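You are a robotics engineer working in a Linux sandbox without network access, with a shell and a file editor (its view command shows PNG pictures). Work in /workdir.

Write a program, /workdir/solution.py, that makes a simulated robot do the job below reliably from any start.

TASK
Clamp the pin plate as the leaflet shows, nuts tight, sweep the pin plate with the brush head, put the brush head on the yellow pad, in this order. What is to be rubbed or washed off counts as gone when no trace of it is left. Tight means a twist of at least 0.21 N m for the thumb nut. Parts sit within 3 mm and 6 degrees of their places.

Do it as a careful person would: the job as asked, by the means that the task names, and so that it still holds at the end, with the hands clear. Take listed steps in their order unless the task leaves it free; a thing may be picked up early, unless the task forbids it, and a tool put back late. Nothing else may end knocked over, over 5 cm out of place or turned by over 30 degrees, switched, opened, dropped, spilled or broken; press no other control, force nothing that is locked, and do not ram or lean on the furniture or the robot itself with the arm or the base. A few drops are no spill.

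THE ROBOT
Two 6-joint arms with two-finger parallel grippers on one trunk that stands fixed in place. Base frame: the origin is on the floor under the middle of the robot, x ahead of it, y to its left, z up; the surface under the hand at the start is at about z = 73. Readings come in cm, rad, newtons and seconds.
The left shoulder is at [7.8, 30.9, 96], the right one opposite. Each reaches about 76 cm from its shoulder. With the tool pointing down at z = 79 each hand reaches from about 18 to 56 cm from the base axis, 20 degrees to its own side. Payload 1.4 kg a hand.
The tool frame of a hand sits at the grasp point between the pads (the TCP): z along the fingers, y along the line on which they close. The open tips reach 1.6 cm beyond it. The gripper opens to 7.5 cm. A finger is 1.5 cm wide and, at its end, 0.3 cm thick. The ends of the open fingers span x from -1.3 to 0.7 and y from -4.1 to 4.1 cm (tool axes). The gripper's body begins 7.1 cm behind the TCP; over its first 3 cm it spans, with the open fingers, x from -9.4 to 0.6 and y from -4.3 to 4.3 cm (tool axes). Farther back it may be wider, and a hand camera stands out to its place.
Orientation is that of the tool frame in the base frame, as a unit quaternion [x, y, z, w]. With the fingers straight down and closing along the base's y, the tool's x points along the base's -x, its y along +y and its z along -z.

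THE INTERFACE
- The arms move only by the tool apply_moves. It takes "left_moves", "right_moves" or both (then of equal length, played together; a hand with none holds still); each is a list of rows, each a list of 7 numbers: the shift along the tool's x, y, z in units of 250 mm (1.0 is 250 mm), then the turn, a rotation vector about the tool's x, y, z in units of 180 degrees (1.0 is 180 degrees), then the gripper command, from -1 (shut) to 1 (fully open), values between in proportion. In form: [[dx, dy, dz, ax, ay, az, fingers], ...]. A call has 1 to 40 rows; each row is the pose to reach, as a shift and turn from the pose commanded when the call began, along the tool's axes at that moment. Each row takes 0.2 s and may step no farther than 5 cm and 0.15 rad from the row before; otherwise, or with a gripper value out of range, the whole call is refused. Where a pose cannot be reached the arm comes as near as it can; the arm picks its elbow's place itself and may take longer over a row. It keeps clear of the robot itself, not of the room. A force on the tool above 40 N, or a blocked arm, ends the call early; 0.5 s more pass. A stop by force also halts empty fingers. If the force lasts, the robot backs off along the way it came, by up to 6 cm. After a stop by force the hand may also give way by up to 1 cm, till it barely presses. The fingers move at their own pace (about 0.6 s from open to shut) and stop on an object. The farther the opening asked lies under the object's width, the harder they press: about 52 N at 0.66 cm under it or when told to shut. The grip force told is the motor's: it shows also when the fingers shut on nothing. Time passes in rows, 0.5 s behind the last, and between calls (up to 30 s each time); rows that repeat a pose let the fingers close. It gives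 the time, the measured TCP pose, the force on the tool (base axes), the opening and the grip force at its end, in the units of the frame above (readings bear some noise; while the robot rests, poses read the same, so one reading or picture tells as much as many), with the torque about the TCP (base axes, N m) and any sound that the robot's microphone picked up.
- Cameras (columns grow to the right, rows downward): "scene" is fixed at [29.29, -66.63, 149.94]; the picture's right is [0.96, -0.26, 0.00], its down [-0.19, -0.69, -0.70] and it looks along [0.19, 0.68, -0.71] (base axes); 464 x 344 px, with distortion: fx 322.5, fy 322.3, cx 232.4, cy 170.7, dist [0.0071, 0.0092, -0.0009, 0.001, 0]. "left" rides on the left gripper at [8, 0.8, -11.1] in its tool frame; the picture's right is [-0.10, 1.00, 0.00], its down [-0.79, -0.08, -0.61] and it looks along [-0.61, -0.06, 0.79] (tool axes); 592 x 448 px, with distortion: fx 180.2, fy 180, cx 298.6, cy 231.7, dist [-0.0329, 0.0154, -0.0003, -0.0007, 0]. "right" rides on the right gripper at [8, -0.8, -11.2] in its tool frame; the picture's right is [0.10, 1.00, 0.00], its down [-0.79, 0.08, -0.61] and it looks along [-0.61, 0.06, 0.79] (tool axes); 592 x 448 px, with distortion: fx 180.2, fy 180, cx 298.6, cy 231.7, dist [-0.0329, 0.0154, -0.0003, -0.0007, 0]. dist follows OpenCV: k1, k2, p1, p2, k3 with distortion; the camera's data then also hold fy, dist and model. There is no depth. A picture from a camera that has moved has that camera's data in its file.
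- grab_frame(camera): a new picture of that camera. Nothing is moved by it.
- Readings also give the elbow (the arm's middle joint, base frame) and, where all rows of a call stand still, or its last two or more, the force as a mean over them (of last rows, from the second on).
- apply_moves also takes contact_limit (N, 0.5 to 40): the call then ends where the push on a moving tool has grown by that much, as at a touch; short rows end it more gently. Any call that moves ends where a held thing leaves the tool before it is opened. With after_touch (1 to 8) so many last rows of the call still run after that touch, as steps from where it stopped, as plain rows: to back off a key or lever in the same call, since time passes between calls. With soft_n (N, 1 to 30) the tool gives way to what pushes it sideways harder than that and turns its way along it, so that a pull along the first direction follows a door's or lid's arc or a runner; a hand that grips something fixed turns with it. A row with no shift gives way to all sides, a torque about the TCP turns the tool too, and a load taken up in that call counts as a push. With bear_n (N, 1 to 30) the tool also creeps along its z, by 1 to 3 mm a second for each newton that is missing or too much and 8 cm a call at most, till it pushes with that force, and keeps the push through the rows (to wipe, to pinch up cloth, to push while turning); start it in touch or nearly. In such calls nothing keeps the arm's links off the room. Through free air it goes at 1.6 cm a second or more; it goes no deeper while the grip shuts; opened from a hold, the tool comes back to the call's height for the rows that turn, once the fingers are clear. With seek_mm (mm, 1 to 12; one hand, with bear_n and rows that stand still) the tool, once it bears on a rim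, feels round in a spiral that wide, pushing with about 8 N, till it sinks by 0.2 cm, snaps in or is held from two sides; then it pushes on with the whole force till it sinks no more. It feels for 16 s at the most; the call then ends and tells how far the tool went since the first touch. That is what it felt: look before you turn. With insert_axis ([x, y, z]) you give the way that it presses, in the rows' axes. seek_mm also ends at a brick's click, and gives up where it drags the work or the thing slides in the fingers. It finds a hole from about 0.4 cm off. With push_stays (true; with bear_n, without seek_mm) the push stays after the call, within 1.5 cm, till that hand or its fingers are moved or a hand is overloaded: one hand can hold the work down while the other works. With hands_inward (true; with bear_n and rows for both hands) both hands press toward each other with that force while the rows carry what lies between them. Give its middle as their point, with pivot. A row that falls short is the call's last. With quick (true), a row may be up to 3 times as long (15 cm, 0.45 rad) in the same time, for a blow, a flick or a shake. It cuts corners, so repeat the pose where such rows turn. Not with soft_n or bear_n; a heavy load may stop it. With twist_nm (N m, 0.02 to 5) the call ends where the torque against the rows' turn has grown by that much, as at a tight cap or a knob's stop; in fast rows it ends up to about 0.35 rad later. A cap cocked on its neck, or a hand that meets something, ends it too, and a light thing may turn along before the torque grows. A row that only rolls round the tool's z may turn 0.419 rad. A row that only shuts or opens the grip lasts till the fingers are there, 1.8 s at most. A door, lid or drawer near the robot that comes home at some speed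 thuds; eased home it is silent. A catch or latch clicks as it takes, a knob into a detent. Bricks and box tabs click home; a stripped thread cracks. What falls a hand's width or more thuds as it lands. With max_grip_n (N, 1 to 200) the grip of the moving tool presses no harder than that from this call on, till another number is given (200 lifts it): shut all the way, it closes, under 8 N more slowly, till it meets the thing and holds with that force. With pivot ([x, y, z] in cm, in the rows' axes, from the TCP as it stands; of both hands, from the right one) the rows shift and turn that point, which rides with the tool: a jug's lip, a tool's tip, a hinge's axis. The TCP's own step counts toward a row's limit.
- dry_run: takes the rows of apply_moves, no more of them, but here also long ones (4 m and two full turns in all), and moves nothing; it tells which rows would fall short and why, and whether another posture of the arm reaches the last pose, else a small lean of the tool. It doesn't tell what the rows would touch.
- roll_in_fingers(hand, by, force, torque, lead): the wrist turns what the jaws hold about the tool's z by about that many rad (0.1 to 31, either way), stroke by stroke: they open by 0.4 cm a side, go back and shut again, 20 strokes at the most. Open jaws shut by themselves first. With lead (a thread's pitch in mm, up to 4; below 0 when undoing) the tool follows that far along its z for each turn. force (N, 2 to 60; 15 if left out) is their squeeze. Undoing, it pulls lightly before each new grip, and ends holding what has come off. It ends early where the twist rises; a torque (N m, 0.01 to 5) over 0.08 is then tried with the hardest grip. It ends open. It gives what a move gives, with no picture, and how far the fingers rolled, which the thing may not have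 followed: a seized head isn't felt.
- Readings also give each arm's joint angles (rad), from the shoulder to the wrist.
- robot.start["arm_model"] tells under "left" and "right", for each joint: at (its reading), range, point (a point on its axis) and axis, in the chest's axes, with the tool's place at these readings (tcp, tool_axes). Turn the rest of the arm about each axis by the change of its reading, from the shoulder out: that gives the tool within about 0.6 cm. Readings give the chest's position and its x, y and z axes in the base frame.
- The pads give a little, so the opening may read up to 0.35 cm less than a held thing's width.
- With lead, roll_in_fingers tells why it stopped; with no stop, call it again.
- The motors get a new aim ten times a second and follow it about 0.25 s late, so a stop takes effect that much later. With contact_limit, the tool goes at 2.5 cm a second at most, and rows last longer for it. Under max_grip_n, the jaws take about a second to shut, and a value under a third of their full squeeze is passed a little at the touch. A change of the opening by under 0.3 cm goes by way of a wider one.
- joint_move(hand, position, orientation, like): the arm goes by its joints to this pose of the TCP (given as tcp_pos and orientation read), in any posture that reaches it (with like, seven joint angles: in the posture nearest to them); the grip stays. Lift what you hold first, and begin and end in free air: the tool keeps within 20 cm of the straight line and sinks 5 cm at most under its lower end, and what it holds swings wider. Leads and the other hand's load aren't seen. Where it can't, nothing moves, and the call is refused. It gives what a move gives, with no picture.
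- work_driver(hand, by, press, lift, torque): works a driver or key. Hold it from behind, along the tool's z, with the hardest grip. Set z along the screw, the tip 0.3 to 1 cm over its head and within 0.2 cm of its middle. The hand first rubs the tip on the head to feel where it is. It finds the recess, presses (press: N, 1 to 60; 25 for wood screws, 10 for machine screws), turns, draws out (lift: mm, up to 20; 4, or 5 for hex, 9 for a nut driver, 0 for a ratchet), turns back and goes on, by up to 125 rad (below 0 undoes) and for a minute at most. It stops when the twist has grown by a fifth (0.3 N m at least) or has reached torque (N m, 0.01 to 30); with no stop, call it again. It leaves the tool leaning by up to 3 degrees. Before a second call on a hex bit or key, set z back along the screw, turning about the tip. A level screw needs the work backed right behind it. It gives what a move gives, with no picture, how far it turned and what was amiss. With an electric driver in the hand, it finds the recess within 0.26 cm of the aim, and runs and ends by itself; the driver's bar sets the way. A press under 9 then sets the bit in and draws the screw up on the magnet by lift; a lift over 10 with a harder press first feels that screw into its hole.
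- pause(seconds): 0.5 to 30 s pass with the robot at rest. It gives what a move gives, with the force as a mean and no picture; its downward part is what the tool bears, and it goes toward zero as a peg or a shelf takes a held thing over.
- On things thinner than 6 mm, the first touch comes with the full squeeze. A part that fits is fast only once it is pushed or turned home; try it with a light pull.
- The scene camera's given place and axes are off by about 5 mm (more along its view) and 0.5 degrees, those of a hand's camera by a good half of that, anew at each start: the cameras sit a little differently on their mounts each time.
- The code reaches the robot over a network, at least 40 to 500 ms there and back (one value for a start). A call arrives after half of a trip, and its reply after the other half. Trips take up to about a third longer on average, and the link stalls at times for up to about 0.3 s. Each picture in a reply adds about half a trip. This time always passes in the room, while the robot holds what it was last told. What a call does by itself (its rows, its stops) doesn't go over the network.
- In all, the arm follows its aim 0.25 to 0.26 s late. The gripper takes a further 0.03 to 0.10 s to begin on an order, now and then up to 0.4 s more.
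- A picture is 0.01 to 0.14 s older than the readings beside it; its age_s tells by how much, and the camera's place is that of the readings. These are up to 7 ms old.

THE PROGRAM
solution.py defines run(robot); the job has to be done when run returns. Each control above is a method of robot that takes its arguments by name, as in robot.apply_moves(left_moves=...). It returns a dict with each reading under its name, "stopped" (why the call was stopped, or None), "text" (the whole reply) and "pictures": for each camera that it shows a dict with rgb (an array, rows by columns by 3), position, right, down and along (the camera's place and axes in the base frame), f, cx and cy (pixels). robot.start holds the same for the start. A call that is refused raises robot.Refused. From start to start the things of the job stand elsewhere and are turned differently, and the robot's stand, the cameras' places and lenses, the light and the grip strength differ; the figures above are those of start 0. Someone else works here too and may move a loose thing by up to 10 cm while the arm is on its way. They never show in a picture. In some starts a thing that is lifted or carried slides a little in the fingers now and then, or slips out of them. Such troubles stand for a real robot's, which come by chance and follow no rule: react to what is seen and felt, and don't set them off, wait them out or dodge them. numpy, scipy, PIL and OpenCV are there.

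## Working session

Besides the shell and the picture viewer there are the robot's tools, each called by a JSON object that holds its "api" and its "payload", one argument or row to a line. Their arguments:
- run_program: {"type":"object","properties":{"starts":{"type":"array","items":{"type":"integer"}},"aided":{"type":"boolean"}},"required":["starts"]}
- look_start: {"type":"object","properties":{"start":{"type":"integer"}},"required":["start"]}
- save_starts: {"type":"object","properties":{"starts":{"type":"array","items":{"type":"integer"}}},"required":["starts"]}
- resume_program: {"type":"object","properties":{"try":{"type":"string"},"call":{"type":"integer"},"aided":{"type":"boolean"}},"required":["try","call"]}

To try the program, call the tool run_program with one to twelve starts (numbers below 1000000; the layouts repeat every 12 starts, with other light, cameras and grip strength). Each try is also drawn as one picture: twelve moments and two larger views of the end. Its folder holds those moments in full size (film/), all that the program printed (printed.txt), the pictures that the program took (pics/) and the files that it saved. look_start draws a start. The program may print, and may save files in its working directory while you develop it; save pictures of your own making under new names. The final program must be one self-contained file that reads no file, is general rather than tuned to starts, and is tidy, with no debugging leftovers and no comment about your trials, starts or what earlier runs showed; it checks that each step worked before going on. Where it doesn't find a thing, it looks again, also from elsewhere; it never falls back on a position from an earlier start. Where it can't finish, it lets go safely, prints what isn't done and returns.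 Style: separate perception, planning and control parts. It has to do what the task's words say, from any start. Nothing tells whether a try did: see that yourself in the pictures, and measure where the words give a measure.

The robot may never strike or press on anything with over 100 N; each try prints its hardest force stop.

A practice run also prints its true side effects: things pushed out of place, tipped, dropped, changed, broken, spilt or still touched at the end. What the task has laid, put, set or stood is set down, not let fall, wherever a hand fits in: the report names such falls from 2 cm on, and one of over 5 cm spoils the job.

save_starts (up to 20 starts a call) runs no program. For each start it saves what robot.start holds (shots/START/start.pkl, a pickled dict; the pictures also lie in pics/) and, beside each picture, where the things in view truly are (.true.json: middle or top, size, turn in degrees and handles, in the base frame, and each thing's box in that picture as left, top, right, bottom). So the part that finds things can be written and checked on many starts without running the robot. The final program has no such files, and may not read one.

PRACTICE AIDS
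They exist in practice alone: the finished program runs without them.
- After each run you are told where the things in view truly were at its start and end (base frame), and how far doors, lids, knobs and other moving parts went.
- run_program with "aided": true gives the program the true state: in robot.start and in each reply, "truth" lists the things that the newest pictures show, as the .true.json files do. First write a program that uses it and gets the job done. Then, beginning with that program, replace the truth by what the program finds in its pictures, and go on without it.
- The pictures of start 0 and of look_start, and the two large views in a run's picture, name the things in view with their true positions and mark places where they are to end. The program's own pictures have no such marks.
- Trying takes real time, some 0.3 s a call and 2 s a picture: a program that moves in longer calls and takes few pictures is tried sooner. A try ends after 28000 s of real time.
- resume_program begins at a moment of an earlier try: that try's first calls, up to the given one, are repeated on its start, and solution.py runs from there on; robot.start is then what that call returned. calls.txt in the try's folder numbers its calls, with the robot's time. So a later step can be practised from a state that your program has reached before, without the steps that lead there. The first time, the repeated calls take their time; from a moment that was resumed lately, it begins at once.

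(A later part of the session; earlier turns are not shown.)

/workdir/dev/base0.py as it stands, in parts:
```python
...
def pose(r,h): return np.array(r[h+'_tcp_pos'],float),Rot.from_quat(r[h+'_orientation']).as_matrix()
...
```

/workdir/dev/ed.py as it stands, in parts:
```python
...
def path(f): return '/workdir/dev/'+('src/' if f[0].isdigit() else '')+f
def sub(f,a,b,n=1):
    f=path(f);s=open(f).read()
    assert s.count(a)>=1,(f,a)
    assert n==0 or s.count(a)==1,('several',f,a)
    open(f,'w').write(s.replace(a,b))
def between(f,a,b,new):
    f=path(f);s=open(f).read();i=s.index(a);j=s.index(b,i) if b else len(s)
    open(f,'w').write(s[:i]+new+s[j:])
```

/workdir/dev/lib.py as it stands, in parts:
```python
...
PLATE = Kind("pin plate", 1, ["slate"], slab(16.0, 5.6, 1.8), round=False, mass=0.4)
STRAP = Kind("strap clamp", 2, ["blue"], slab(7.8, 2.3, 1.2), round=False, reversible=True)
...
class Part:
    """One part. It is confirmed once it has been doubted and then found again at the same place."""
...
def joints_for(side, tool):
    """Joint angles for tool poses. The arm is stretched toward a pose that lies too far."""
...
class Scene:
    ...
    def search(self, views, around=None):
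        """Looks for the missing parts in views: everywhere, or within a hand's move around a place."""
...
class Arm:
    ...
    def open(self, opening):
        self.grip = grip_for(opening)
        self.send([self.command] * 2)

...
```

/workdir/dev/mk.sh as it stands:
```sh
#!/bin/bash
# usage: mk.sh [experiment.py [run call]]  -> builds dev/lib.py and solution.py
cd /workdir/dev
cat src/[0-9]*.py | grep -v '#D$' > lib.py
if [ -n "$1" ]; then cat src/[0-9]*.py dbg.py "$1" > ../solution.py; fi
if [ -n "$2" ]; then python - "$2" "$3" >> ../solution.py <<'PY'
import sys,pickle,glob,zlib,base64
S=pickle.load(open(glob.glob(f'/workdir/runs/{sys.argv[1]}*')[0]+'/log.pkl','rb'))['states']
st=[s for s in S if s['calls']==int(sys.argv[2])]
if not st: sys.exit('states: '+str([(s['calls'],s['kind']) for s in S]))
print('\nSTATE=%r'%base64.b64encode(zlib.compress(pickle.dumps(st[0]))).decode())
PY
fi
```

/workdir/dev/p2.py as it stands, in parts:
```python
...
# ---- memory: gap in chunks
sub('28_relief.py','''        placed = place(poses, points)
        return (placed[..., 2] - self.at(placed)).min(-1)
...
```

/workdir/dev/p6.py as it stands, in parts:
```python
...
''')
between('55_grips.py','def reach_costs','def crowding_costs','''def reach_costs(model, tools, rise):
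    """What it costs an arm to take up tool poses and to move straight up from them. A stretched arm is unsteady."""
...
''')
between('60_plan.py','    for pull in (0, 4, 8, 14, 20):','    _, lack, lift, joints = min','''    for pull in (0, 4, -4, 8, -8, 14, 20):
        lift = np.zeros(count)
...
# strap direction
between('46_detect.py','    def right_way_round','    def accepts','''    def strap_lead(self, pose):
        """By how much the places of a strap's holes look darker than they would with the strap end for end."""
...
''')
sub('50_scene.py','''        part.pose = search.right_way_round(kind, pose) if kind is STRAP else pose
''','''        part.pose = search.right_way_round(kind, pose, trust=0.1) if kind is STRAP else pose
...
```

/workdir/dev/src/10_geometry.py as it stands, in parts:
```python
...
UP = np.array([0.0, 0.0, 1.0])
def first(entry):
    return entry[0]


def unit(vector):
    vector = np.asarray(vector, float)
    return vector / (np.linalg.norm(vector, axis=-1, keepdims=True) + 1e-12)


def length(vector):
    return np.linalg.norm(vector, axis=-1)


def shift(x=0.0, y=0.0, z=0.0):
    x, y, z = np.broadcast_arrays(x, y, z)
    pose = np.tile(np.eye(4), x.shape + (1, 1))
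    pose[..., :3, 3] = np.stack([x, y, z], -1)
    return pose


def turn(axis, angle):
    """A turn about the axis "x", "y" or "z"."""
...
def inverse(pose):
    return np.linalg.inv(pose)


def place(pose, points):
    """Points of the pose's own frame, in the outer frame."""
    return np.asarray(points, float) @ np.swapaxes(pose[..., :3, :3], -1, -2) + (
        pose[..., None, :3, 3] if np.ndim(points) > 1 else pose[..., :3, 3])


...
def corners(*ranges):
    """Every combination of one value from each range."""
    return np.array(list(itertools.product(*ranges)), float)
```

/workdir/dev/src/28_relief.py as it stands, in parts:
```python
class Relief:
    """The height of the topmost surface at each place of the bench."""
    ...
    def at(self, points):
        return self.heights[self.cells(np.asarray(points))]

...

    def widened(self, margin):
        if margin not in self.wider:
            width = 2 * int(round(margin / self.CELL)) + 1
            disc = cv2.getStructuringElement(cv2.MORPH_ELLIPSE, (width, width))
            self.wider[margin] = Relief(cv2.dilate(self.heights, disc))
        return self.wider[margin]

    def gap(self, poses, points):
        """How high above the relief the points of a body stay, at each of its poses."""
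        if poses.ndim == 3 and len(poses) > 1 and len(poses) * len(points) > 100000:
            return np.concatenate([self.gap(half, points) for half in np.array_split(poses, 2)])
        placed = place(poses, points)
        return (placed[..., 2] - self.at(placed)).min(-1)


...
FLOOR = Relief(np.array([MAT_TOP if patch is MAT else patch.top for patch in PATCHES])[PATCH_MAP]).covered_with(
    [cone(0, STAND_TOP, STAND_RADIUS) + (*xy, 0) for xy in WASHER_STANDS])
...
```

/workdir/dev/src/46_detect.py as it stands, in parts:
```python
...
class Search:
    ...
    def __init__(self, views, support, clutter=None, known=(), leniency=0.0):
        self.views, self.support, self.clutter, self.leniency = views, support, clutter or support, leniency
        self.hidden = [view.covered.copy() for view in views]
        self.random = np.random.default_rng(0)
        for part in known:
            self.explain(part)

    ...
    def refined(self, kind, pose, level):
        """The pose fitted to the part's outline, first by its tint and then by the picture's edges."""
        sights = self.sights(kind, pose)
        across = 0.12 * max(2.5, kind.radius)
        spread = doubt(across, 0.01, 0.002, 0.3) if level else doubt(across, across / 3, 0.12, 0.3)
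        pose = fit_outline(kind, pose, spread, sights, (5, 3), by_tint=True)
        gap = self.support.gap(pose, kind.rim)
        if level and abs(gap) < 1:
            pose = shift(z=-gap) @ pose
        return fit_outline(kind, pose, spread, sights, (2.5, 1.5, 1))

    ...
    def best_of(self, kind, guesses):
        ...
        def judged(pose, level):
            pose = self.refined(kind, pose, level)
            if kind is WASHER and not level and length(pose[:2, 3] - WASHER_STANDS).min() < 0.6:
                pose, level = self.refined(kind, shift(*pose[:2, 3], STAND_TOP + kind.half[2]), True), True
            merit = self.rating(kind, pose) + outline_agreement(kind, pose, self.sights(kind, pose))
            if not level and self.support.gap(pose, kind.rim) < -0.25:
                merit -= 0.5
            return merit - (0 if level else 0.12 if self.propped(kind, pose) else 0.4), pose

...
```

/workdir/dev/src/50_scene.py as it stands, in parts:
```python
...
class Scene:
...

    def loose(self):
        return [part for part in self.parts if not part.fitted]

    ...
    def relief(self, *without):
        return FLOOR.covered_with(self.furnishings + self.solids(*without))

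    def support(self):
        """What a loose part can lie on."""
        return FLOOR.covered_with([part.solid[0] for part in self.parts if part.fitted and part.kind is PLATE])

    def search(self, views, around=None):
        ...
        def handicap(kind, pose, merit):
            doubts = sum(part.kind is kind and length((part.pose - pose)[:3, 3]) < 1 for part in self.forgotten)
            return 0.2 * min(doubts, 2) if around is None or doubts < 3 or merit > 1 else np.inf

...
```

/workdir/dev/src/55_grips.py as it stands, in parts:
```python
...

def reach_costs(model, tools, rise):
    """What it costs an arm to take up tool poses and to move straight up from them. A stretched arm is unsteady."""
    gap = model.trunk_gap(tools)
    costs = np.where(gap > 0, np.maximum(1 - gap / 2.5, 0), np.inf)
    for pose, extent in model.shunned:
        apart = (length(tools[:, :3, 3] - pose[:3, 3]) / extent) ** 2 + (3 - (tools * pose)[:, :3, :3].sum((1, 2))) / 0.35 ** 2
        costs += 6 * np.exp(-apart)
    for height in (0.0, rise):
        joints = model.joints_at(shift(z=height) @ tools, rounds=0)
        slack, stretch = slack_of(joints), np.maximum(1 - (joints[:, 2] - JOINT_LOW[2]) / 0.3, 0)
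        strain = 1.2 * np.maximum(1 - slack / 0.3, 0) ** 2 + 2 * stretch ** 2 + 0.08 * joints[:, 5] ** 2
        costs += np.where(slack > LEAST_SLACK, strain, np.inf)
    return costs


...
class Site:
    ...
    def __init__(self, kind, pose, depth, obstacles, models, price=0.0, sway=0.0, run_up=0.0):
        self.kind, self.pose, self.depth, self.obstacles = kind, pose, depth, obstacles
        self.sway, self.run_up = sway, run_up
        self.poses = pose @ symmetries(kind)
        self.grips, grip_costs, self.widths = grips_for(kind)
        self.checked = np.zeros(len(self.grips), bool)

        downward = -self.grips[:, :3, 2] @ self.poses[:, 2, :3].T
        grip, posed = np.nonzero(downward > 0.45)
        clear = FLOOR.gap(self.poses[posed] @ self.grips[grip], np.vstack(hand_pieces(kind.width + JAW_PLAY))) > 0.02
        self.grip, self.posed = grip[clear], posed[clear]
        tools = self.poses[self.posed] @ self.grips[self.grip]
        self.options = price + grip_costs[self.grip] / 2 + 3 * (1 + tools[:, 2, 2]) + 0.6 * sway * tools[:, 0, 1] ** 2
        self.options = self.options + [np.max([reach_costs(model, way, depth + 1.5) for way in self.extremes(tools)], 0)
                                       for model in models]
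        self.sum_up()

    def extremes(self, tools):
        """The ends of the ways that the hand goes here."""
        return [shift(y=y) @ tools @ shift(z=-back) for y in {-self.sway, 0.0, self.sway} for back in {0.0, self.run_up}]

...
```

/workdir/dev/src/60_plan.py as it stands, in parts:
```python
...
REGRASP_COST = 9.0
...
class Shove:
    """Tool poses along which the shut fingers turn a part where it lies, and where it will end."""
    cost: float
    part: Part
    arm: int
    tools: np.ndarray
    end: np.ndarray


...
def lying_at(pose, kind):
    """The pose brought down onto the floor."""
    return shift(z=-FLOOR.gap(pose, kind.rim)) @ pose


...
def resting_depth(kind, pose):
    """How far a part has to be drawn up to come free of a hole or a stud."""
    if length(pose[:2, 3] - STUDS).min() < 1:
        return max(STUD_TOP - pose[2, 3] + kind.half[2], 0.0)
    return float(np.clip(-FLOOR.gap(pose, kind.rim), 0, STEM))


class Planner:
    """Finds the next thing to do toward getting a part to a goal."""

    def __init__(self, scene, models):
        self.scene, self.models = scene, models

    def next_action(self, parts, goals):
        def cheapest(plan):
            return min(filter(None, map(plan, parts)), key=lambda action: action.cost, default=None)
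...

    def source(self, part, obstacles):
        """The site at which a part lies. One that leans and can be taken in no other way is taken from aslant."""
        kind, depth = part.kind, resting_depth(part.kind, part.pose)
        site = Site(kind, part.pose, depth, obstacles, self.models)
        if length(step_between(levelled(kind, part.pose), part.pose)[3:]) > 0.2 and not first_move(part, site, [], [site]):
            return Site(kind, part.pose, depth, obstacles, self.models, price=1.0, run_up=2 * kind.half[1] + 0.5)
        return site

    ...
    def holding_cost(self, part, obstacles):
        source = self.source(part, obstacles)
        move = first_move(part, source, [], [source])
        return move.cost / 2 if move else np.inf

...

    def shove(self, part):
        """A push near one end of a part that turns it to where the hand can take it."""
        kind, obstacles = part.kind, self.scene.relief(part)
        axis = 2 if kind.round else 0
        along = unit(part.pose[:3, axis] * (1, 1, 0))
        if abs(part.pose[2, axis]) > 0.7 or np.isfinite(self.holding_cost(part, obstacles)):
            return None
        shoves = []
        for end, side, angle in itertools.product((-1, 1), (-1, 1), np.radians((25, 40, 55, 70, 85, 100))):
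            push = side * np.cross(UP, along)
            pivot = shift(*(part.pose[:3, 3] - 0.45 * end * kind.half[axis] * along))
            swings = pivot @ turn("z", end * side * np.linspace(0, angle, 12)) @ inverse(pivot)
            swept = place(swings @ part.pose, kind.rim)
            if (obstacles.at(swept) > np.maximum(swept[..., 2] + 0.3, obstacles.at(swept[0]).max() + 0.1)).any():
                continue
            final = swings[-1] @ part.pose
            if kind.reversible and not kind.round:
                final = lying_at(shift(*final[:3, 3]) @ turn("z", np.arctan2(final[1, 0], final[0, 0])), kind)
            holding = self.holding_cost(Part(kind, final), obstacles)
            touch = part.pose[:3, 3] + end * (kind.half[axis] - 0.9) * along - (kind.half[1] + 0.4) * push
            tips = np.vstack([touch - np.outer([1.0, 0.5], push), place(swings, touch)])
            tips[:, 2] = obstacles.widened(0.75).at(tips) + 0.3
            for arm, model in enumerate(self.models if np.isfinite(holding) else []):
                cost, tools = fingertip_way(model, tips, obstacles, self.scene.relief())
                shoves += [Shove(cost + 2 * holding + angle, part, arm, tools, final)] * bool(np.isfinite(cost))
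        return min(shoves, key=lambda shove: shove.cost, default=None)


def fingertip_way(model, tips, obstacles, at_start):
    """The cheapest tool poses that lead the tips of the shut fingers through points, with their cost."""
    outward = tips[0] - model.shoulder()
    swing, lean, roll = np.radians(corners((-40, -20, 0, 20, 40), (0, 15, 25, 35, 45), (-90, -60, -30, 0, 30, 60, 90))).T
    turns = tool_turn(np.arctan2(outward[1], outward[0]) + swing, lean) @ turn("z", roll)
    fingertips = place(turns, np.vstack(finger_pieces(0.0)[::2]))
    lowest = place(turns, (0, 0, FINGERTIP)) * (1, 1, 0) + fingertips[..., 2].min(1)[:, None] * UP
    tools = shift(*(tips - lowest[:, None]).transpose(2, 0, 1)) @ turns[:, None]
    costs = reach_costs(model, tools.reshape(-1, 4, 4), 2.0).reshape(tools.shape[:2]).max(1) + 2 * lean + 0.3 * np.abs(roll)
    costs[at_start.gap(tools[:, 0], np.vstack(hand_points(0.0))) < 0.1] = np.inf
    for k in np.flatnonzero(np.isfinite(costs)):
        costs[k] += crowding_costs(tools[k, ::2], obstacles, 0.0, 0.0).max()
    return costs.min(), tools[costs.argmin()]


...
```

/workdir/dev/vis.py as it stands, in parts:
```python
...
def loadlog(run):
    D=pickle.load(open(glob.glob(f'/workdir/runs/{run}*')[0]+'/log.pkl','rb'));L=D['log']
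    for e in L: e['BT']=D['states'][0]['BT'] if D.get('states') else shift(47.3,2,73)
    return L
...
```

View /workdir/pics/a.png

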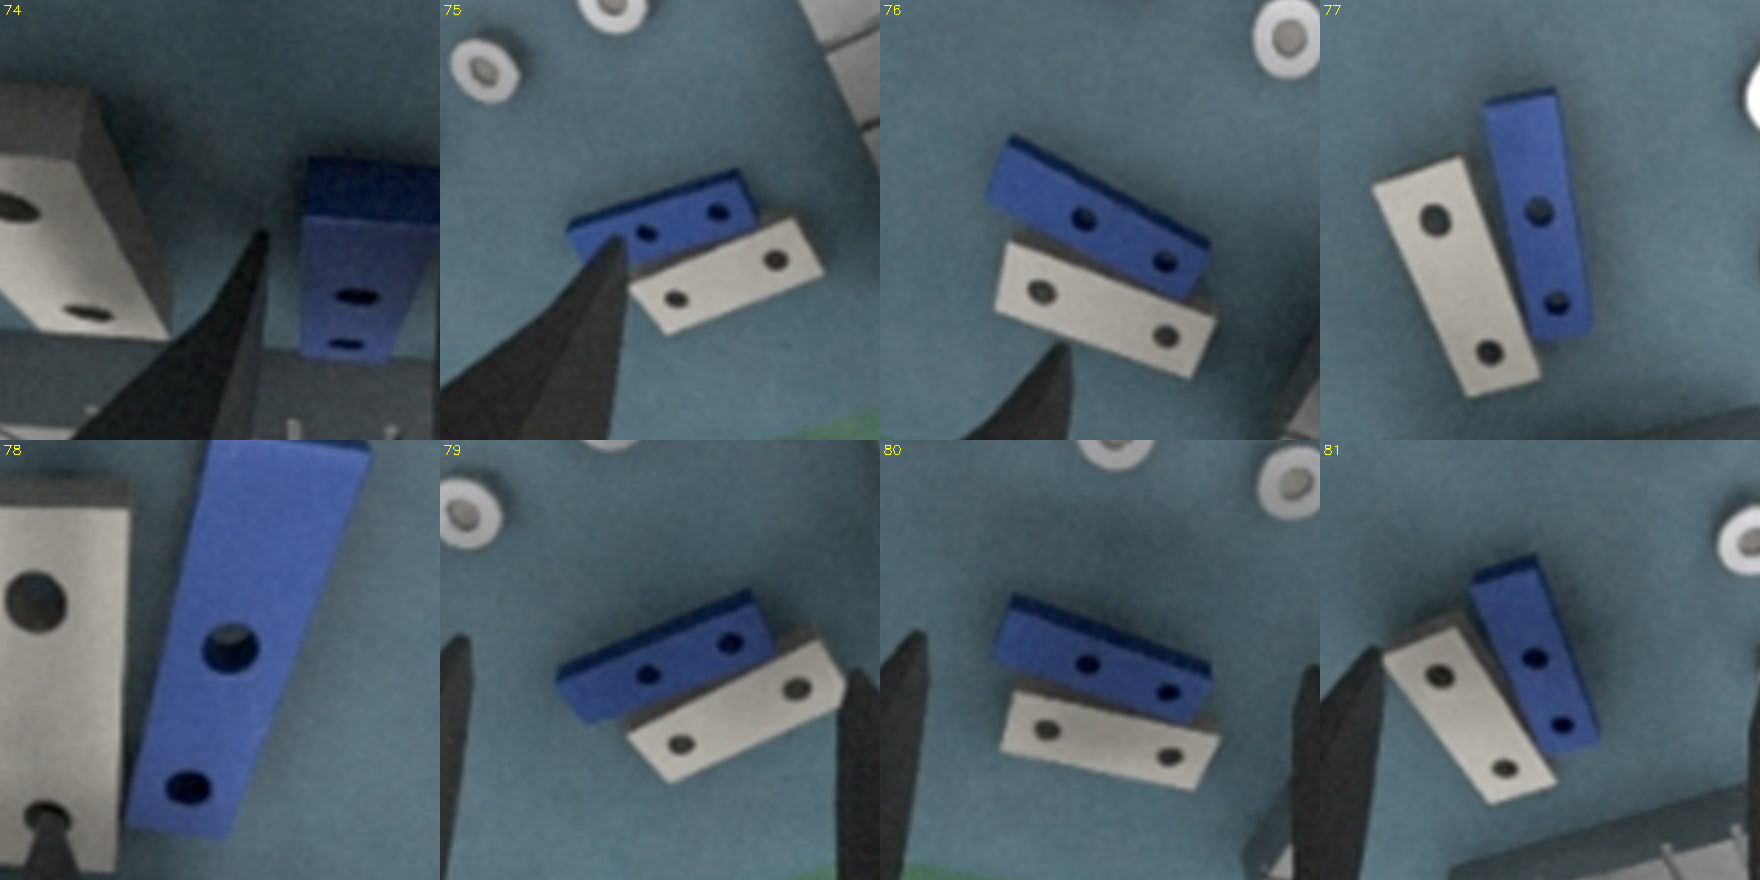

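```bash
cd /workdir/dev; awk '$1>=403 && $1<=522' /workdir/runs/031_start74/notes.txt | grep -v "settle\|lead" | cut -c1-210 | head -50; echo; awk '($1>=275 && $1<=352)' /workdir/runs/031_start73/notes.txt | grep -v "settle\|lead" | cut -c1-200; grep "found" /workdir/runs/031_start73/notes.txt | head -8 | cut -c1-200
```

```text
 403 p82  sits strap clamp rating 0.65 agreement 0.83 mm [ 0.2  0.  -0. ] deg [-0.2  0.1  0. ] at [  0.  -10.8   7.4] tilt 0 | err mm [ 0.   0.  -0.5] true tilt 0
 403 p82  == t=682 real=1054 strap clamp right 6.8 [ -4.2 -22.4   1.4] lean 30 hd   90 pit  30 jaw   0 -> [ 0.  10.8  7.4] lean 30 hd   90 pit  30 jaw   0 
 407 p83  refit strap clamp merit 1.54 mm [0.  0.2 0. ] deg [-0.  -0.1 -0.1] at [ -4.2 -22.4   1.4] tilt 0 | err mm [ 0.2  0.4 -0. ] true tilt 0
 412 p84  refit strap clamp merit 1.61 mm [-0.   0.2  0. ] deg [ 0.  -0.   0.1] at [ -4.2 -22.3   1.4] tilt 0 | err mm [ 0.2  0.7 -0. ] true tilt 0
 412 p84  at grasp mm [-0.1 -0.9  0.3] deg [-0.5  0.3  0.2]
 413 p84  shut 2.21 2.3
 418 p85    in hand 1 [0.8] mm [-0.3 -0.1 -0.2] deg [0.  0.6 0.1] at [-0.6 10.7 11.1] tilt 2 | err mm [1.  2.2 0.2] true tilt 1
 423 p85  lowered left 3.27 True [2.4, 3.0, -1.9] mm [ 0.2  1.3 32.7] deg [-0.6  0.2  0.2]
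 426 p86    in hand 1 [0.85] mm [-0.3  0.   0.2] deg [ 0.1 -0.2  0.1] at [-0.1 10.9 12.4] tilt 1 | err mm [ 1.   2.9 -0.5] true tilt 0
 431 p87    in hand 2 [0.82, 0.39] mm [-0.1 -0.   0.1] deg [ 0.  -0.   0.1] at [-0.1 10.9 12.4] tilt 1 | err mm [1.1 2.7 0.6] true tilt 0
 436 p87  lowered left 3.54 True [-2.3, -0.9, -1.6] mm [-1.5 -1.1 35.4] deg [-1.6  1.1  0.1]
 439 p88    in hand 1 [0.88] mm [-0.2 -0.  -0.1] deg [ 0.  -0.5  0.1] at [-0.3 10.6 11.5] tilt 1 | err mm [0.8 2.7 0.4] true tilt 1
 444 p88  lowered left 3.31 True [-2.4, -3.2, -1.7] mm [-2.4 -0.6 33.1] deg [-0.6  1.3 -0.1]
 447 p89    in hand 1 [0.86] mm [-0.   0.   0.1] deg [ 0.  -0.2  0.1] at [ 0.  10.6 12.1] tilt 1 | err mm [ 0.5  4.  -0.7] true tilt 0
 452 p89  lowered left 3.35 True [-2.5, -1.2, -1.4] mm [-0.3  0.3 33.5] deg [-1.4  0.7 -0.2]
 455 p90    in hand 1 [0.84] mm [-0.5  0.  -0.4] deg [ 0.  -1.5  0. ] at [-0.2 10.6 11.7] tilt 1 | err mm [0.6 4.4 0.1] true tilt 1
 458 p90  !short 0.7 ["row 2 (row 2: the arm can't take that pose from this posture; short by 0.7 cm and 0.0 rad)"]
 460 p90  lowered left 3.26 True [-6.6, -6.7, 3.0] mm [-2.3 -3.2 32.6] deg [-1.2  1.3 -0.5]
 463 p91    in hand 1 [0.73] mm [-0.9  0.1 -0.3] deg [ 0.  -6.4  0. ] at [-0.6 10.3 10.6] tilt 5 | err mm [ 2.8  9.6 -2.5] true tilt 4
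 465 p91  !short 1.3 ["row 1 (row 1: the arm can't take that pose from this posture; short by 0.7 cm and 0.0 rad)"]
 466 p91  !short 1.0 ["w 2 (row 2: the arm can't take that pose from this posture; short by 0.9 cm and 0.017 rad)"]
 472 p92     low share 0.11 [ 0.76  1.28  0.24  1.24 -0.27 -0.8 ]
 474 p93     low share 0.21 [ 0.76  1.28  0.24  1.24 -0.27 -0.8 ]
 476 p94     low share 0.24 [ 0.76  1.28  0.24  1.24 -0.27 -0.8 ]
 476 p94    in hand 1 [0.78] mm [-0.3 -0.  -0.1] deg [ 0.  -0.2 -0. ] at [-0.8 10.3 11.1] tilt 1 | err mm [ 7.9 15.2  7.2] true tilt 2
 480 p95    in hand 2 [0.76, 0.12] mm [-0.2 -0.  -0.1] deg [ 0.   0.1 -0. ] at [-0.8 10.3 11.1] tilt 1 | err mm [ 8.9 16.1 10.1] true tilt 2
 484 p95  SETBACK the strap clamp does not go into its place
 489 p96    in hand 1 [0.86] mm [0.2 0.  0.2] deg [0.  3.3 0. ] at [-13.3   9.    2.6] tilt 4 | err mm [ 0.5  1.4 -0.5] true tilt 3
 490 p96  !set down strap clamp at [-13.2   9.4   1.4] tilt 3 | err mm [  2.5   5.  -11.8] true tilt 3
 499 p98  !sought ['strap clamp'] [-13.2   9.4   1.4] {}
 499 p98  found strap clamp 1.67 True at [-13.2   9.2   1.4] tilt 0 | err mm [-0.   0.5  0. ] true tilt 0
 499 p98  == t=815 real=1287 strap clamp left 3.6 [-13.2   9.2   1.4] lean 10 hd -121 pit -10 jaw  -0 -> [ 0.  10.8  7.4] lean 10 hd  -90 pit -10 jaw   0 
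 504 p99  refit strap clamp merit 1.50 mm [-0.1 -0.1 -0.1] deg [-0.  0. -0.] at [-13.2   9.2   1.4] tilt 0 | err mm [-0.1  0.4 -0. ] true tilt 0
 508 p100 refit strap clamp merit 1.51 mm [-0.3 -0.4 -0. ] deg [-0.   0.   0.1] at [-13.2   9.2   1.4] tilt 0 | err mm [-0.3 -0.  -0. ] true tilt 0
 508 p100 at grasp mm [ 0.2  0.1 -0.2] deg [-0.  -0.7 -0.5]
 509 p100 shut 2.27 2.3
 513 p101   in hand 1 [0.61] mm [0.3 0.2 0.1] deg [ 0.   2.1 -0.1] at [-0.  10.6 11.9] tilt 178 | err mm [ 0.8  0.5 -0.9] true tilt 0
 518 p101 lowered left 0.11 True [-0.3, -1.3, 1.0] mm [0.6 1.  1.1] deg [ 0.2 -0.7 -0.4]
 522 p102 sits strap clamp rating 0.61 agreement 0.64 mm [-0.1  0.1 -0. ] deg [ 0.2 -0.  -0.4] at [ 0.  10.8  7.4] tilt 0 | err mm [ 0.  -1.  -0.5] true tilt 0
 522 p102 == t=856 real=1364 thick washer right 2.0 [ -9.9 -21.    1.9] lean  5 hd  109 pit  -5 jaw   0 -> [  0.  -10.2   8.7] lean  5 hd  -30 pit  -5 jaw   0 

 275 p60  sits buffer sleeve rating 0.56 agreement 0.49 mm [ 1.  1. -0.] deg [-0.1 -0.2  0. ] at [ 0.  10.2  5.1] tilt 0 | err mm [-1. -1.  0.] true tilt 0
 275 p60  == t=440 real=722 buffer sleeve right 17.6 [  9.  -43.5   0.9] lean 15 hd   94 pit -15 jaw   0 -> [-15.  -12.    1.7] lean 15 hd   90 pit -15 jaw   0 STOP
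 279 p61  refit buffer sleeve merit 1.23 mm [1.9 0.3 8. ] deg [-0.  -0.  -1.4] at [  9.2 -43.5   1.7] tilt 90 | err mm [1.7 0.4 8.8] true tilt 90
 279 p61  SETBACK the buffer sleeve lies otherwise than it seemed
 279 p61  == t=462 real=761 buffer sleeve right 15.8 [  9.2 -43.5   1.7] lean 10 hd   93 pit -10 jaw   0 -> [-15.  -12.    1.7] lean 10 hd   90 pit -10 jaw   0 STOP
 282 p62  refit buffer sleeve merit 1.42 mm [-0.6  0.9 -8. ] deg [0.  0.  0.5] at [  9.1 -43.4   0.9] tilt 90 | err mm [1.1 1.3 0.8] true tilt 90
 287 p63  refit buffer sleeve merit 1.08 mm [0.2 0.5 8. ] deg [-0.  -0.   0.5] at [  9.1 -43.3   1.7] tilt 90 | err mm [1.3 1.8 8.8] true tilt 90
 300 p66  !sought ['buffer sleeve'] [  9.1 -43.3   1.7] {}
 300 p66  found buffer sleeve 1.30 False at [  8.7 -43.4   1.2] tilt 90 | err mm [-2.5  1.   4.4] true tilt 90
 300 p66  SETBACK the buffer sleeve is not between the fingers
 300 p66  == t=508 real=830 buffer sleeve right 19.1 [  8.7 -43.4   1.2] lean 16 hd   93 pit   5 jaw -15 -> [-15.    6.    1.7] lean  5 hd   90 pit   5 jaw   0 STOP
 304 p67     low buffer sleeve 0.11 at [  8.7 -43.4   1.2] tilt 90 | err mm [-2.5  1.   4.4] true tilt 90
 304 p67  refit buffer sleeve merit 0.87 mm [3.3 1.  3.2] deg [-0.  -0.  -0.9] at [  9.1 -43.3   1.6] tilt 90 | err mm [0.8 2.  7.6] true tilt 90
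 304 p67  SETBACK the buffer sleeve lies otherwise than it seemed
 304 p67  == t=532 real=863 buffer sleeve right 17.3 [  9.1 -43.3   1.6] lean 15 hd  -88 pit  15 jaw  -0 -> [-15.    6.    1.7] lean 15 hd   90 pit  15 jaw   0 STOP
 307 p68  refit buffer sleeve merit 1.06 mm [-1.1  2.2  1.2] deg [ 0.   0.  -0.3] at [  9.  -43.1   1.7] tilt 90 | err mm [-0.3  4.2  8.8] true tilt 90
 311 p69  refit buffer sleeve merit 1.05 mm [-0.1  0.5  0. ] deg [-0.  -0.  -0.9] at [  9.  -43.    1.7] tilt 90 | err mm [-0.5  4.8  8.8] true tilt 90
 311 p69  at grasp mm [ 0.2 -1.3  1.1] deg [ 0.3 -0.2  1.1]
 312 p69  shut 0.0 1.76
 325 p72  !sought ['buffer sleeve'] [  9.  -43.    1.7] {}
 325 p72  found buffer sleeve 1.32 False at [ 10.2 -43.3   1.2] tilt 75 | err mm [-2.8  1.6  3.7] true tilt 90
 325 p72  SETBACK the fingers did not shut on the buffer sleeve
 325 p72  == t=577 real=919 buffer sleeve right 6.8 [ 10.2 -43.3   1.2] lean 20 hd  100 pit -20 jaw  -1 -> [  0.  -10.2   5.1] lean 55 hd  -30 pit  55 jaw   0 
 329 p73  refit buffer sleeve merit 1.37 mm [ 2.9 -1.   5.1] deg [-15.   -1.7  -7.2] at [ 10.5 -43.4   1.7] tilt 90 | err mm [0.1 0.6 8.8] true tilt 90
 329 p73  SETBACK the buffer sleeve lies otherwise than it seemed
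 329 p73  == t=584 real=947 buffer sleeve right 16.9 [ 10.5 -43.4   1.7] lean  5 hd   93 pit  -5 jaw  -1 -> [-15.  -12.    1.7] lean  5 hd   90 pit  -5 jaw   0 STOP
 332 p74  refit buffer sleeve merit 1.11 mm [0.6 1.1 0. ] deg [ 0.   0.  -2.3] at [ 10.6 -43.3   1.7] tilt 90 | err mm [0.7 1.7 8.8] true tilt 90
 336 p75  refit buffer sleeve merit 0.97 mm [0.4 0.3 0. ] deg [-0.  -0.   0.7] at [ 10.6 -43.3   1.7] tilt 90 | err mm [1.2 2.  8.8] true tilt 90
 336 p75  at grasp mm [ 0.2  0.3 -0. ] deg [ 0.3 -0.3 -0.3]
 337 p75  shut 1.56 1.76
 341 p76    in hand 1 [0.4] mm [ 1.8 -0.2  1.2] deg [ 0. -0. -0.] at [-14.9 -12.3   2.7] tilt 90 | err mm [-0.3 -3.7  7.5] true tilt 91
 346 p77    in hand 2 [0.57, 0.45] mm [-1.7  0.   8.8] deg [-0. -0.  0.] at [-15. -12.   2.] tilt 90 | err mm [0.5 0.1 0.6] true tilt 91
 348 p77  lowered left -0.02 True [-0.7, -0.8, 1.2] mm [ 0.  -1.2 -0.2] deg [-0.1 -0.2  0.4]
 352 p78  refit buffer sleeve merit 1.41 mm [-0.8 -0.8 -0. ] deg [-0.  -0.  -0.7] at [-15.1 -12.1   1.7] tilt 90 | err mm [-0.8 -0.8  0.8] true tilt 90
 352 p78  == t=637 real=1017 buffer sleeve right 4.0 [-15.1 -12.1   1.7] lean 30 hd   89 pit -30 jaw  -0 -> [  0.  -10.2   5.1] lean 60 hd  -30 pit  60 jaw   0 
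 166 p40  found stop pin 1.30 False at [-5.2 51.6  0.9] tilt 90 | err mm [-0.2 -1.6 -0.8] true tilt 90
 300 p66  found buffer sleeve 1.30 False at [  8.7 -43.4   1.2] tilt 90 | err mm [-2.5  1.   4.4] true tilt 90
 325 p72  found buffer sleeve 1.32 False at [ 10.2 -43.3   1.2] tilt 75 | err mm [-2.8  1.6  3.7] true tilt 90
 436 p94  found strap clamp 1.45 True at [ 18.2 -26.6   0.6] tilt 0 | err mm [ 0.3  0.2 -0. ] true tilt 0
```

```bash
cd /workdir/dev; export OMP_NUM_THREADS=1; cat > t9.py <<'E'
from vis import *
import re,os
R=[]
for d in sorted(glob.glob('/workdir/runs/029*')+glob.glob('/workdir/runs/031*')):
    run=os.path.basename(d);L=loadlog(run)
    lines=open(d+'/notes.txt').read().split('\n')
    for i,l in enumerate(lines):
        m=re.match(r'\s*\d+ p(\d+)\s+in hand 1.*err mm \[(.*?)\]',l)
        if m:
            e=L[int(m[1])];j=joints_for(e['side'],e['reading']);err=np.array(m[2].split(),float)
            low=next((x for x in lines[i+1:i+12] if 'lowered' in x or '==' in x),'')
            g=re.search(r'left (\S+)',low)
            R.append((j[2],length(err[:2]),float(g[1]) if g and 'lowered' in low else np.nan,e['share'],run[-2:],int(m[1]),e['held'],np.degrees(np.arccos(-e['tool'][2,2]))))
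    if run.endswith('74'):
        for k in range(84,96): print(k,joints_for(L[k]['side'],L[k]['reading']),round(L[k]['share'],2),round(L[k]['surprise'],1),L[k]['tool'][:3,3])
A=np.array([r[:4] for r in R])
for lo,hi in ((0,.55),(.55,.65),(.65,.75),(.75,.9),(.9,1.1),(1.1,1.4),(1.4,3)):
    s=(A[:,0]>lo)&(A[:,0]<=hi);print(lo,hi,s.sum(),'err med %.1f p90 %.1f'%(np.median(A[s,1]),np.percentile(A[s,1],90)),'miss',(A[s,2]>.9).sum())
for r in R:
    if r[1]>2.2 or r[2]>.9: print(np.round(r[:4],2),r[4:7],round(r[7]))
E
python t9.py
```

```text
84 [ 0.07  0.63  1.95  0.47 -0.52 -1.53] 0.67 1.5 [ -4.19 -25.3    2.85]
85 [ 0.73  1.14  0.56  1.03 -0.39 -0.81] 0.75 3.1 [-0.54  7.77 12.6 ]
86 [ 0.73  1.14  0.52  1.05 -0.39 -0.8 ] 0.7 2.9 [-0.08  7.87 13.78]
87 [-0.08 -0.22  2.27  0.82  0.95  1.29] 0.72 2.4 [-17.3   15.07  22.43]
88 [ 0.73  1.13  0.55  1.04 -0.39 -0.8 ] 0.76 5.5 [-0.3   7.58 12.99]
89 [ 0.73  1.13  0.53  1.05 -0.38 -0.81] 0.75 6.9 [ 0.04  7.6  13.58]
90 [ 0.73  1.17  0.47  1.09 -0.38 -0.81] 0.67 6.9 [-0.23  7.63 13.14]
91 [ 0.73  1.26  0.33  1.18 -0.36 -0.81] 0.38 4.3 [-0.55  7.23 12.02]
92 [ 0.76  1.28  0.24  1.24 -0.27 -0.8 ] 0.11 0.8 [-0.83  7.37 12.76]
93 [ 0.76  1.28  0.24  1.24 -0.27 -0.8 ] 0.21 6.0 [-0.83  7.37 12.76]
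94 [ 0.76  1.28  0.24  1.24 -0.27 -0.8 ] 0.24 6.9 [-0.83  7.37 12.76]
95 [-0.39  0.09  2.65  0.28  0.16  1.1 ] 0.54 1.5 [-21.8   21.91   4.59]
0 0.55 7 err med 4.0 p90 12.9 miss 3
0.55 0.65 12 err med 1.7 p90 3.2 miss 5
0.65 0.75 29 err med 0.7 p90 1.3 miss 3
0.75 0.9 82 err med 0.8 p90 1.4 miss 10
0.9 1.1 93 err med 0.7 p90 1.4 miss 4
1.1 1.4 37 err med 0.6 p90 1.2 miss 0
1.4 3 66 err med 0.9 p90 2.2 miss 11
[0.63 0.22 3.22 0.82] ('60', 70, 'strap clamp') 34
[1.83 1.   1.11 0.74] ('61', 39, 'stop pin') 50
[1.82 1.06 1.07 0.66] ('61', 40, 'stop pin') 50
[1.83 0.64 1.22 0.71] ('61', 42, 'stop pin') 50
[1.84 1.48 1.18 0.68] ('61', 43, 'stop pin') 50
[2.03 6.28 6.61 0.67] ('61', 110, 'buffer sleeve') 60
[2.01 6.21 0.21 0.62] ('61', 111, 'buffer sleeve') 60
[0.86 0.3  6.41 0.91] ('62', 60, 'buffer sleeve') 30
[0.89 0.45 3.41 0.82] ('62', 79, 'strap clamp') 6
[0.94 0.63 0.96 0.8 ] ('62', 97, 'thumb nut') 4
[0.97 0.78 0.93 0.82] ('62', 98, 'thumb nut') 5
[1.65 2.2  0.15 0.72] ('65', 44, 'stop pin') 40
[0.76 2.53 6.45 0.89] ('65', 64, 'buffer sleeve') 29
[0.88 3.27 0.03 0.83] ('65', 90, 'thick washer') 1
[0.84 1.91 1.03 0.83] ('65', 103, 'thumb nut') 30
[0.69 0.42 1.27 0.82] ('67', 18, 'rest button') 10
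[0.82 2.06 6.38 0.89] ('67', 56, 'buffer sleeve') 25
[0.84 0.45 3.35 0.85] ('67', 78, 'strap clamp') 29
[0.76 0.94 1.29 0.86] ('68', 35, 'stop pin') 25
[0.79 0.51 1.66 0.76] ('68', 37, 'stop pin') 25
[0.84 0.71 1.18 0.81] ('68', 42, 'stop pin') 25
[1.08 3.21  nan 0.78] ('68', 70, 'pin plate') 4
[1.66 0.32 1.24 0.82] ('69', 44, 'heel post') 31
[1.65 1.75 1.46 0.77] ('69', 47, 'heel post') 30
[1.71 1.84 1.46 0.74] ('69', 80, 'thick washer') 25
[1.73 5.32 1.59 0.69] ('69', 82, 'thick washer') 25
[ 1.72  4.02 -0.29  0.73] ('69', 84, 'thick washer') 25
[1.7  1.55 1.2  0.71] ('71', 46, 'heel post') 30
[0.56 1.87 3.07 0.71] ('71', 74, 'strap clamp') 29
[0.56 2.2  3.77 0.72] ('71', 75, 'strap clamp') 31
[0.74 2.55 1.05 0.83] ('71', 94, 'thumb nut') 30
[ 1.81  3.71 -0.02  0.88] ('73', 76, 'buffer sleeve') 5
[0.68 0.82 0.93 0.74] ('74', 34, 'stop pin') 9
[0.56 2.42 3.27 0.75] ('74', 85, 'strap clamp') 28
[0.52 3.07 3.54 0.7 ] ('74', 86, 'strap clamp') 29
[0.55 2.82 3.31 0.76] ('74', 88, 'strap clamp') 29
[0.53 4.03 3.35 0.75] ('74', 89, 'strap clamp') 29
[0.47 4.44 3.26 0.67] ('74', 90, 'strap clamp') 28
[ 0.33 10.     nan  0.38] ('74', 91, 'strap clamp') 26
[ 0.24 17.13   nan  0.24] ('74', 94, 'strap clamp') 22
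[0.87 0.89 1.08 0.83] ('75', 100, 'thumb nut') 25
[1.94 2.14 1.3  0.7 ] ('85', 38, 'stop pin') 60
[0.62 3.3   nan 0.82] ('85', 60, 'buffer sleeve') 6
[1.9  2.48 0.11 0.84] ('86', 64, 'buffer sleeve') 60
[0.91 0.36 3.37 0.77] ('86', 73, 'strap clamp') 5
[ 0.55  3.2  -0.04  0.71] ('86', 79, 'strap clamp') 28
[0.98 1.56 0.93 0.8 ] ('86', 94, 'thumb nut') 5
```

```bash
cd /workdir/dev; cp -r src src_bak9; cat tmc.py; cat > p7.py <<'E'
from ed import *
sub('28_relief.py','''    def widened(self, margin):
        if margin not in self.wider:
            width = 2 * int(round(margin / self.CELL)) + 1
            disc = cv2.getStructuringElement(cv2.MORPH_ELLIPSE, (width, width))
            self.wider[margin] = Relief(cv2.dilate(self.heights, disc))
''','''    def widened(self, margin):
        """The relief with all that stands up grown by a margin, or shrunk where that is negative."""
        if margin not in self.wider:
            width = 2 * int(round(abs(margin) / self.CELL)) + 1
            disc = cv2.getStructuringElement(cv2.MORPH_ELLIPSE, (width, width))
            self.wider[margin] = Relief((cv2.dilate if margin > 0 else cv2.erode)(self.heights, disc))
''')
sub('46_detect.py','''        self.hidden = [view.covered.copy() for view in views]
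''','''        self.footing = support.widened(-0.375)
        self.hidden = [view.covered.copy() for view in views]
''')
sub('46_detect.py','''        gap = self.support.gap(pose, kind.rim)
        if level and abs(gap) < 1:''','''        gap = self.footing.gap(pose, kind.rim)
        if level and abs(gap) < 1:''')
sub('46_detect.py','if not level and self.support.gap(pose, kind.rim) < -0.25:','if not level and self.footing.gap(pose, kind.rim) < -0.25:')
# stretch
sub('55_grips.py','def reach_costs(model, tools, rise):','def reach_costs(model, tools, rise, fitting=False):')
sub('55_grips.py','''    """What it costs an arm to take up tool poses and to move straight up from them. A stretched arm is unsteady."""
''','''    """What it costs an arm to take up tool poses and to move straight up from them.

    A stretched arm is unsteady, which matters most for fitting a part.
    """
''')
sub('55_grips.py','+ 2 * stretch ** 2 +','+ (18 if fitting else 2) * stretch ** 2 +')
sub('55_grips.py','''        self.options = self.options + [np.max([reach_costs(model, way, depth + 1.5) for way in self.extremes(tools)], 0)
                                       for model in models]
''','''        self.options = self.options + [np.max([reach_costs(model, way, depth + 1.5, depth > 1) for way in self.extremes(tools)], 0)
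                                       for model in models]
''')
# doubts
sub('50_scene.py','''    def loose(self):
''','''    def doubts(self, kind, pose):
        """How often a part of a kind has been forgotten at a place."""
        return sum(part.kind is kind and length((part.pose - pose)[:3, 3]) < 1 for part in self.forgotten)

    def loose(self):
''')
sub('50_scene.py','''            doubts = sum(part.kind is kind and length((part.pose - pose)[:3, 3]) < 1 for part in self.forgotten)
''','''            doubts = self.doubts(kind, pose)
''')
between('60_plan.py','class Planner:','    def source(self','''def pushes(kind, pose):
    """Ways to push a part: its motions, the point where the fingertips meet it, the direction, and its last pose."""
    axis, middle = 2 if kind.round else 0, pose[:3, 3]
    lying, on_edge = abs(pose[2, axis]) < 0.7, kind in (STRAP, PLATE) and abs(pose[2, 1]) > 0.8
    along = unit(pose[:3, axis] * (1, 1, 0)) if lying else np.array([1.0, 0.0, 0.0])
    rim = place(pose, kind.rim) - middle
    foot = middle + rim[:, 2].min() * UP

    def after(motion):
        final = motion @ pose
        flat = shift(*final[:3, 3]) @ turn("z", np.arctan2(final[1, 0], final[0, 0]))
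        return lying_at(flat if kind in (STRAP, PLATE) and not on_edge else final, kind)

    for push in place(turn("z", np.radians(np.arange(0, 360, 90 if lying else 30))), along):
        behind = foot - ((rim @ -push).max() + 0.4) * push
        for distance in (2.0, 4.0, 7.0):
            motions = shift(*np.outer(push, np.linspace(0, distance, 12)))
            yield motions, behind, push, after(motions[-1])
        if on_edge and abs(push @ along) < 0.5:
            motions = shift(*np.outer(push, np.linspace(0, kind.width + 0.5, 12)))
            toppled = shift(*middle + (kind.half[1] + kind.half[2]) * push) @ turn("z", np.arctan2(along[1], along[0]))
            if kind.reversible or pose[:3, 2] @ push < 0:
                yield motions, behind + (kind.width - 0.9) * UP, push, lying_at(toppled, kind)
    for end, side, angle in corners((-1, 1), (-1, 1), np.radians((25, 40, 55, 70, 85, 100))) if lying else ():
        push, pivot = side * np.cross(UP, along), shift(*middle - 0.45 * end * kind.half[axis] * along)
        motions = pivot @ turn("z", end * side * np.linspace(0, angle, 12)) @ inverse(pivot)
        yield motions, foot + end * (kind.half[axis] - 0.9) * along - ((rim @ -push).max() + 0.4) * push, push, after(motions[-1])


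class Planner:
    """Finds the next thing to do toward getting a part to a goal. It avoids pushing twice from one place."""

    def __init__(self, scene, models):
        self.scene, self.models, self.pushed_from = scene, models, []

    def next_action(self, parts, goals):
        """A move or a shove. A part that could not be taken at its place time and again is pushed elsewhere first."""
        def cheapest(plan, among):
            return min(filter(None, map(plan, among)), key=lambda action: action.cost, default=None)

        stubborn = [part for part in parts if self.scene.doubts(part.kind, part.pose) % 3 == 2]
        others = [part for part in parts if part not in stubborn]
        action = cheapest(lambda part: self.move(part, goals, regrasp=False), others)
        if action and action.cost < REGRASP_COST + 3:
            return action
        move = functools.partial(self.move, goals=goals)
        action = cheapest(move, others) or cheapest(self.clearing, parts) or cheapest(self.shove, parts) or cheapest(move, stubborn)
        if isinstance(action, Shove):
            self.pushed_from.append(action.start)
        return action

''')
between('60_plan.py','    def shove(self, part):','def fingertip_way','''    def shove(self, part):
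        """A push that slides, turns or topples a part to where the hand can take it."""
        kind, obstacles, shoves = part.kind, self.scene.relief(part), []
        if resting_depth(kind, part.pose) > 0.9:
            return None
        top, walls = place(part.pose, kind.rim)[:, 2].max(), obstacles.widened(-0.25)
        for motions, touch, push, final in pushes(kind, part.pose):
            swept = place(motions @ part.pose, kind.rim)
            tips = np.vstack([touch - np.outer([0.8, 0.4], push), place(motions, touch)])
            tips[:, 2] = np.maximum(obstacles.widened(0.75).at(tips), tips[:, 2]) + 0.3
            blocked = (walls.at(swept) > np.maximum(swept[..., 2] + 0.3, walls.at(swept[0]).max() + 0.1)).any()
            if blocked or tips[1:, 2].max() > top - 0.15 or final[0, 3] < min(part.pose[0, 3], -14):
                continue
            cost = (2 * self.holding_cost(Part(kind, final), obstacles) + 0.3 * length(tips[-1] - tips[0])
                    + 2 * max(part.pose[2, 3] - final[2, 3] - 1, 0) + 8 * sum(length(tips[0] - start) < 0.7 for start in self.pushed_from))
            for arm, model in enumerate(self.models):
                if cost < min([shove.cost for shove in shoves], default=np.inf):
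                    strain, tools = fingertip_way(model, tips, obstacles, self.scene.relief())
                    shoves += [Shove(cost + strain, part, arm, tips[0], tools, final)] * bool(np.isfinite(strain))
        return min(shoves, key=lambda shove: shove.cost, default=None)


''')
sub('60_plan.py','''    """Tool poses along which the shut fingers turn a part where it lies, and where it will end."""
    cost: float
    part: Part
    arm: int
''','''    """A push with the shut fingers: where their tips start, the tool poses, and where the part will end."""
    cost: float
    part: Part
    arm: int
    start: np.ndarray
''')
sub('60_plan.py','return shift(z=-FLOOR.gap(pose, kind.rim)) @ pose','return shift(z=-FLOOR.widened(-0.25).gap(pose, kind.rim)) @ pose')
E
python p7.py; ./mk.sh e0.py; python -c "import lib"
```

```text
from tplan import *
seed,N=int(sys.argv[1]),int(sys.argv[2]);rng=np.random.default_rng(seed)
ref=loadstate('028_start49',246)[1],loadstate('028_start54',120)[1]
out=[];tot=0;t0=time.time()
def models(L,k):
    M=[]
    for m0 in ref[k]:
        m=copy.deepcopy(m0);m.base=shift(0,-SH.get(L,0)+(0,-5)[k],0)@m0.base;M.append(m)
    return M
LAY={L:layout(L)[0] for L in range(12)}
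for n in range(N):
    L=int(rng.integers(12));sc=LAY[L];M=models(L,int(rng.integers(2)));PL=Planner(sc,M)
    P=[p for p in sc.parts if FLOOR.gap(p.pose,p.kind.rim)>-.3 and FLOOR.at(p.pose[:3,3])<1]
    p=P[rng.integers(len(P))];old=p.pose;ob=sc.relief(p);level=FLOOR.at(old[:3,3])
    for _ in range(50):
        a=rng.uniform(0,2*np.pi);d=rng.uniform(4,10);T=shift(d*np.cos(a),d*np.sin(a))@old;rim=place(T,p.kind.rim)
        if abs(ob.widened(.5).at(rim)-level).max()<.05 and abs(ob.at(rim)-level).max()<.05 and min(length((m.shoulder()-T[:3,3])[:2]) for m in M)<66: break
    else: continue
    tot+=1;p.pose=T;c=PL.holding_cost(p,ob);r='ok'
    if not np.isfinite(c):
        r='clear' if PL.clearing(p) else 'shove' if PL.shove(p) else 'FAIL'
        print(r,L,p.kind.name,old[:2,3].round(1),T[:2,3].round(1),'z',T[:3,2].round(1),'x',T[:3,0].round(1),'d%.0f'%min(length((m.shoulder()-T[:3,3])[:2]) for m in M),flush=True)
        if r=='FAIL': out.append((L,sc.parts.index(p),T,M))
    p.pose=old
print(tot,len(out),time.time()-t0);pickle.dump(out,open(f'mc{seed}.pkl','wb'))
```

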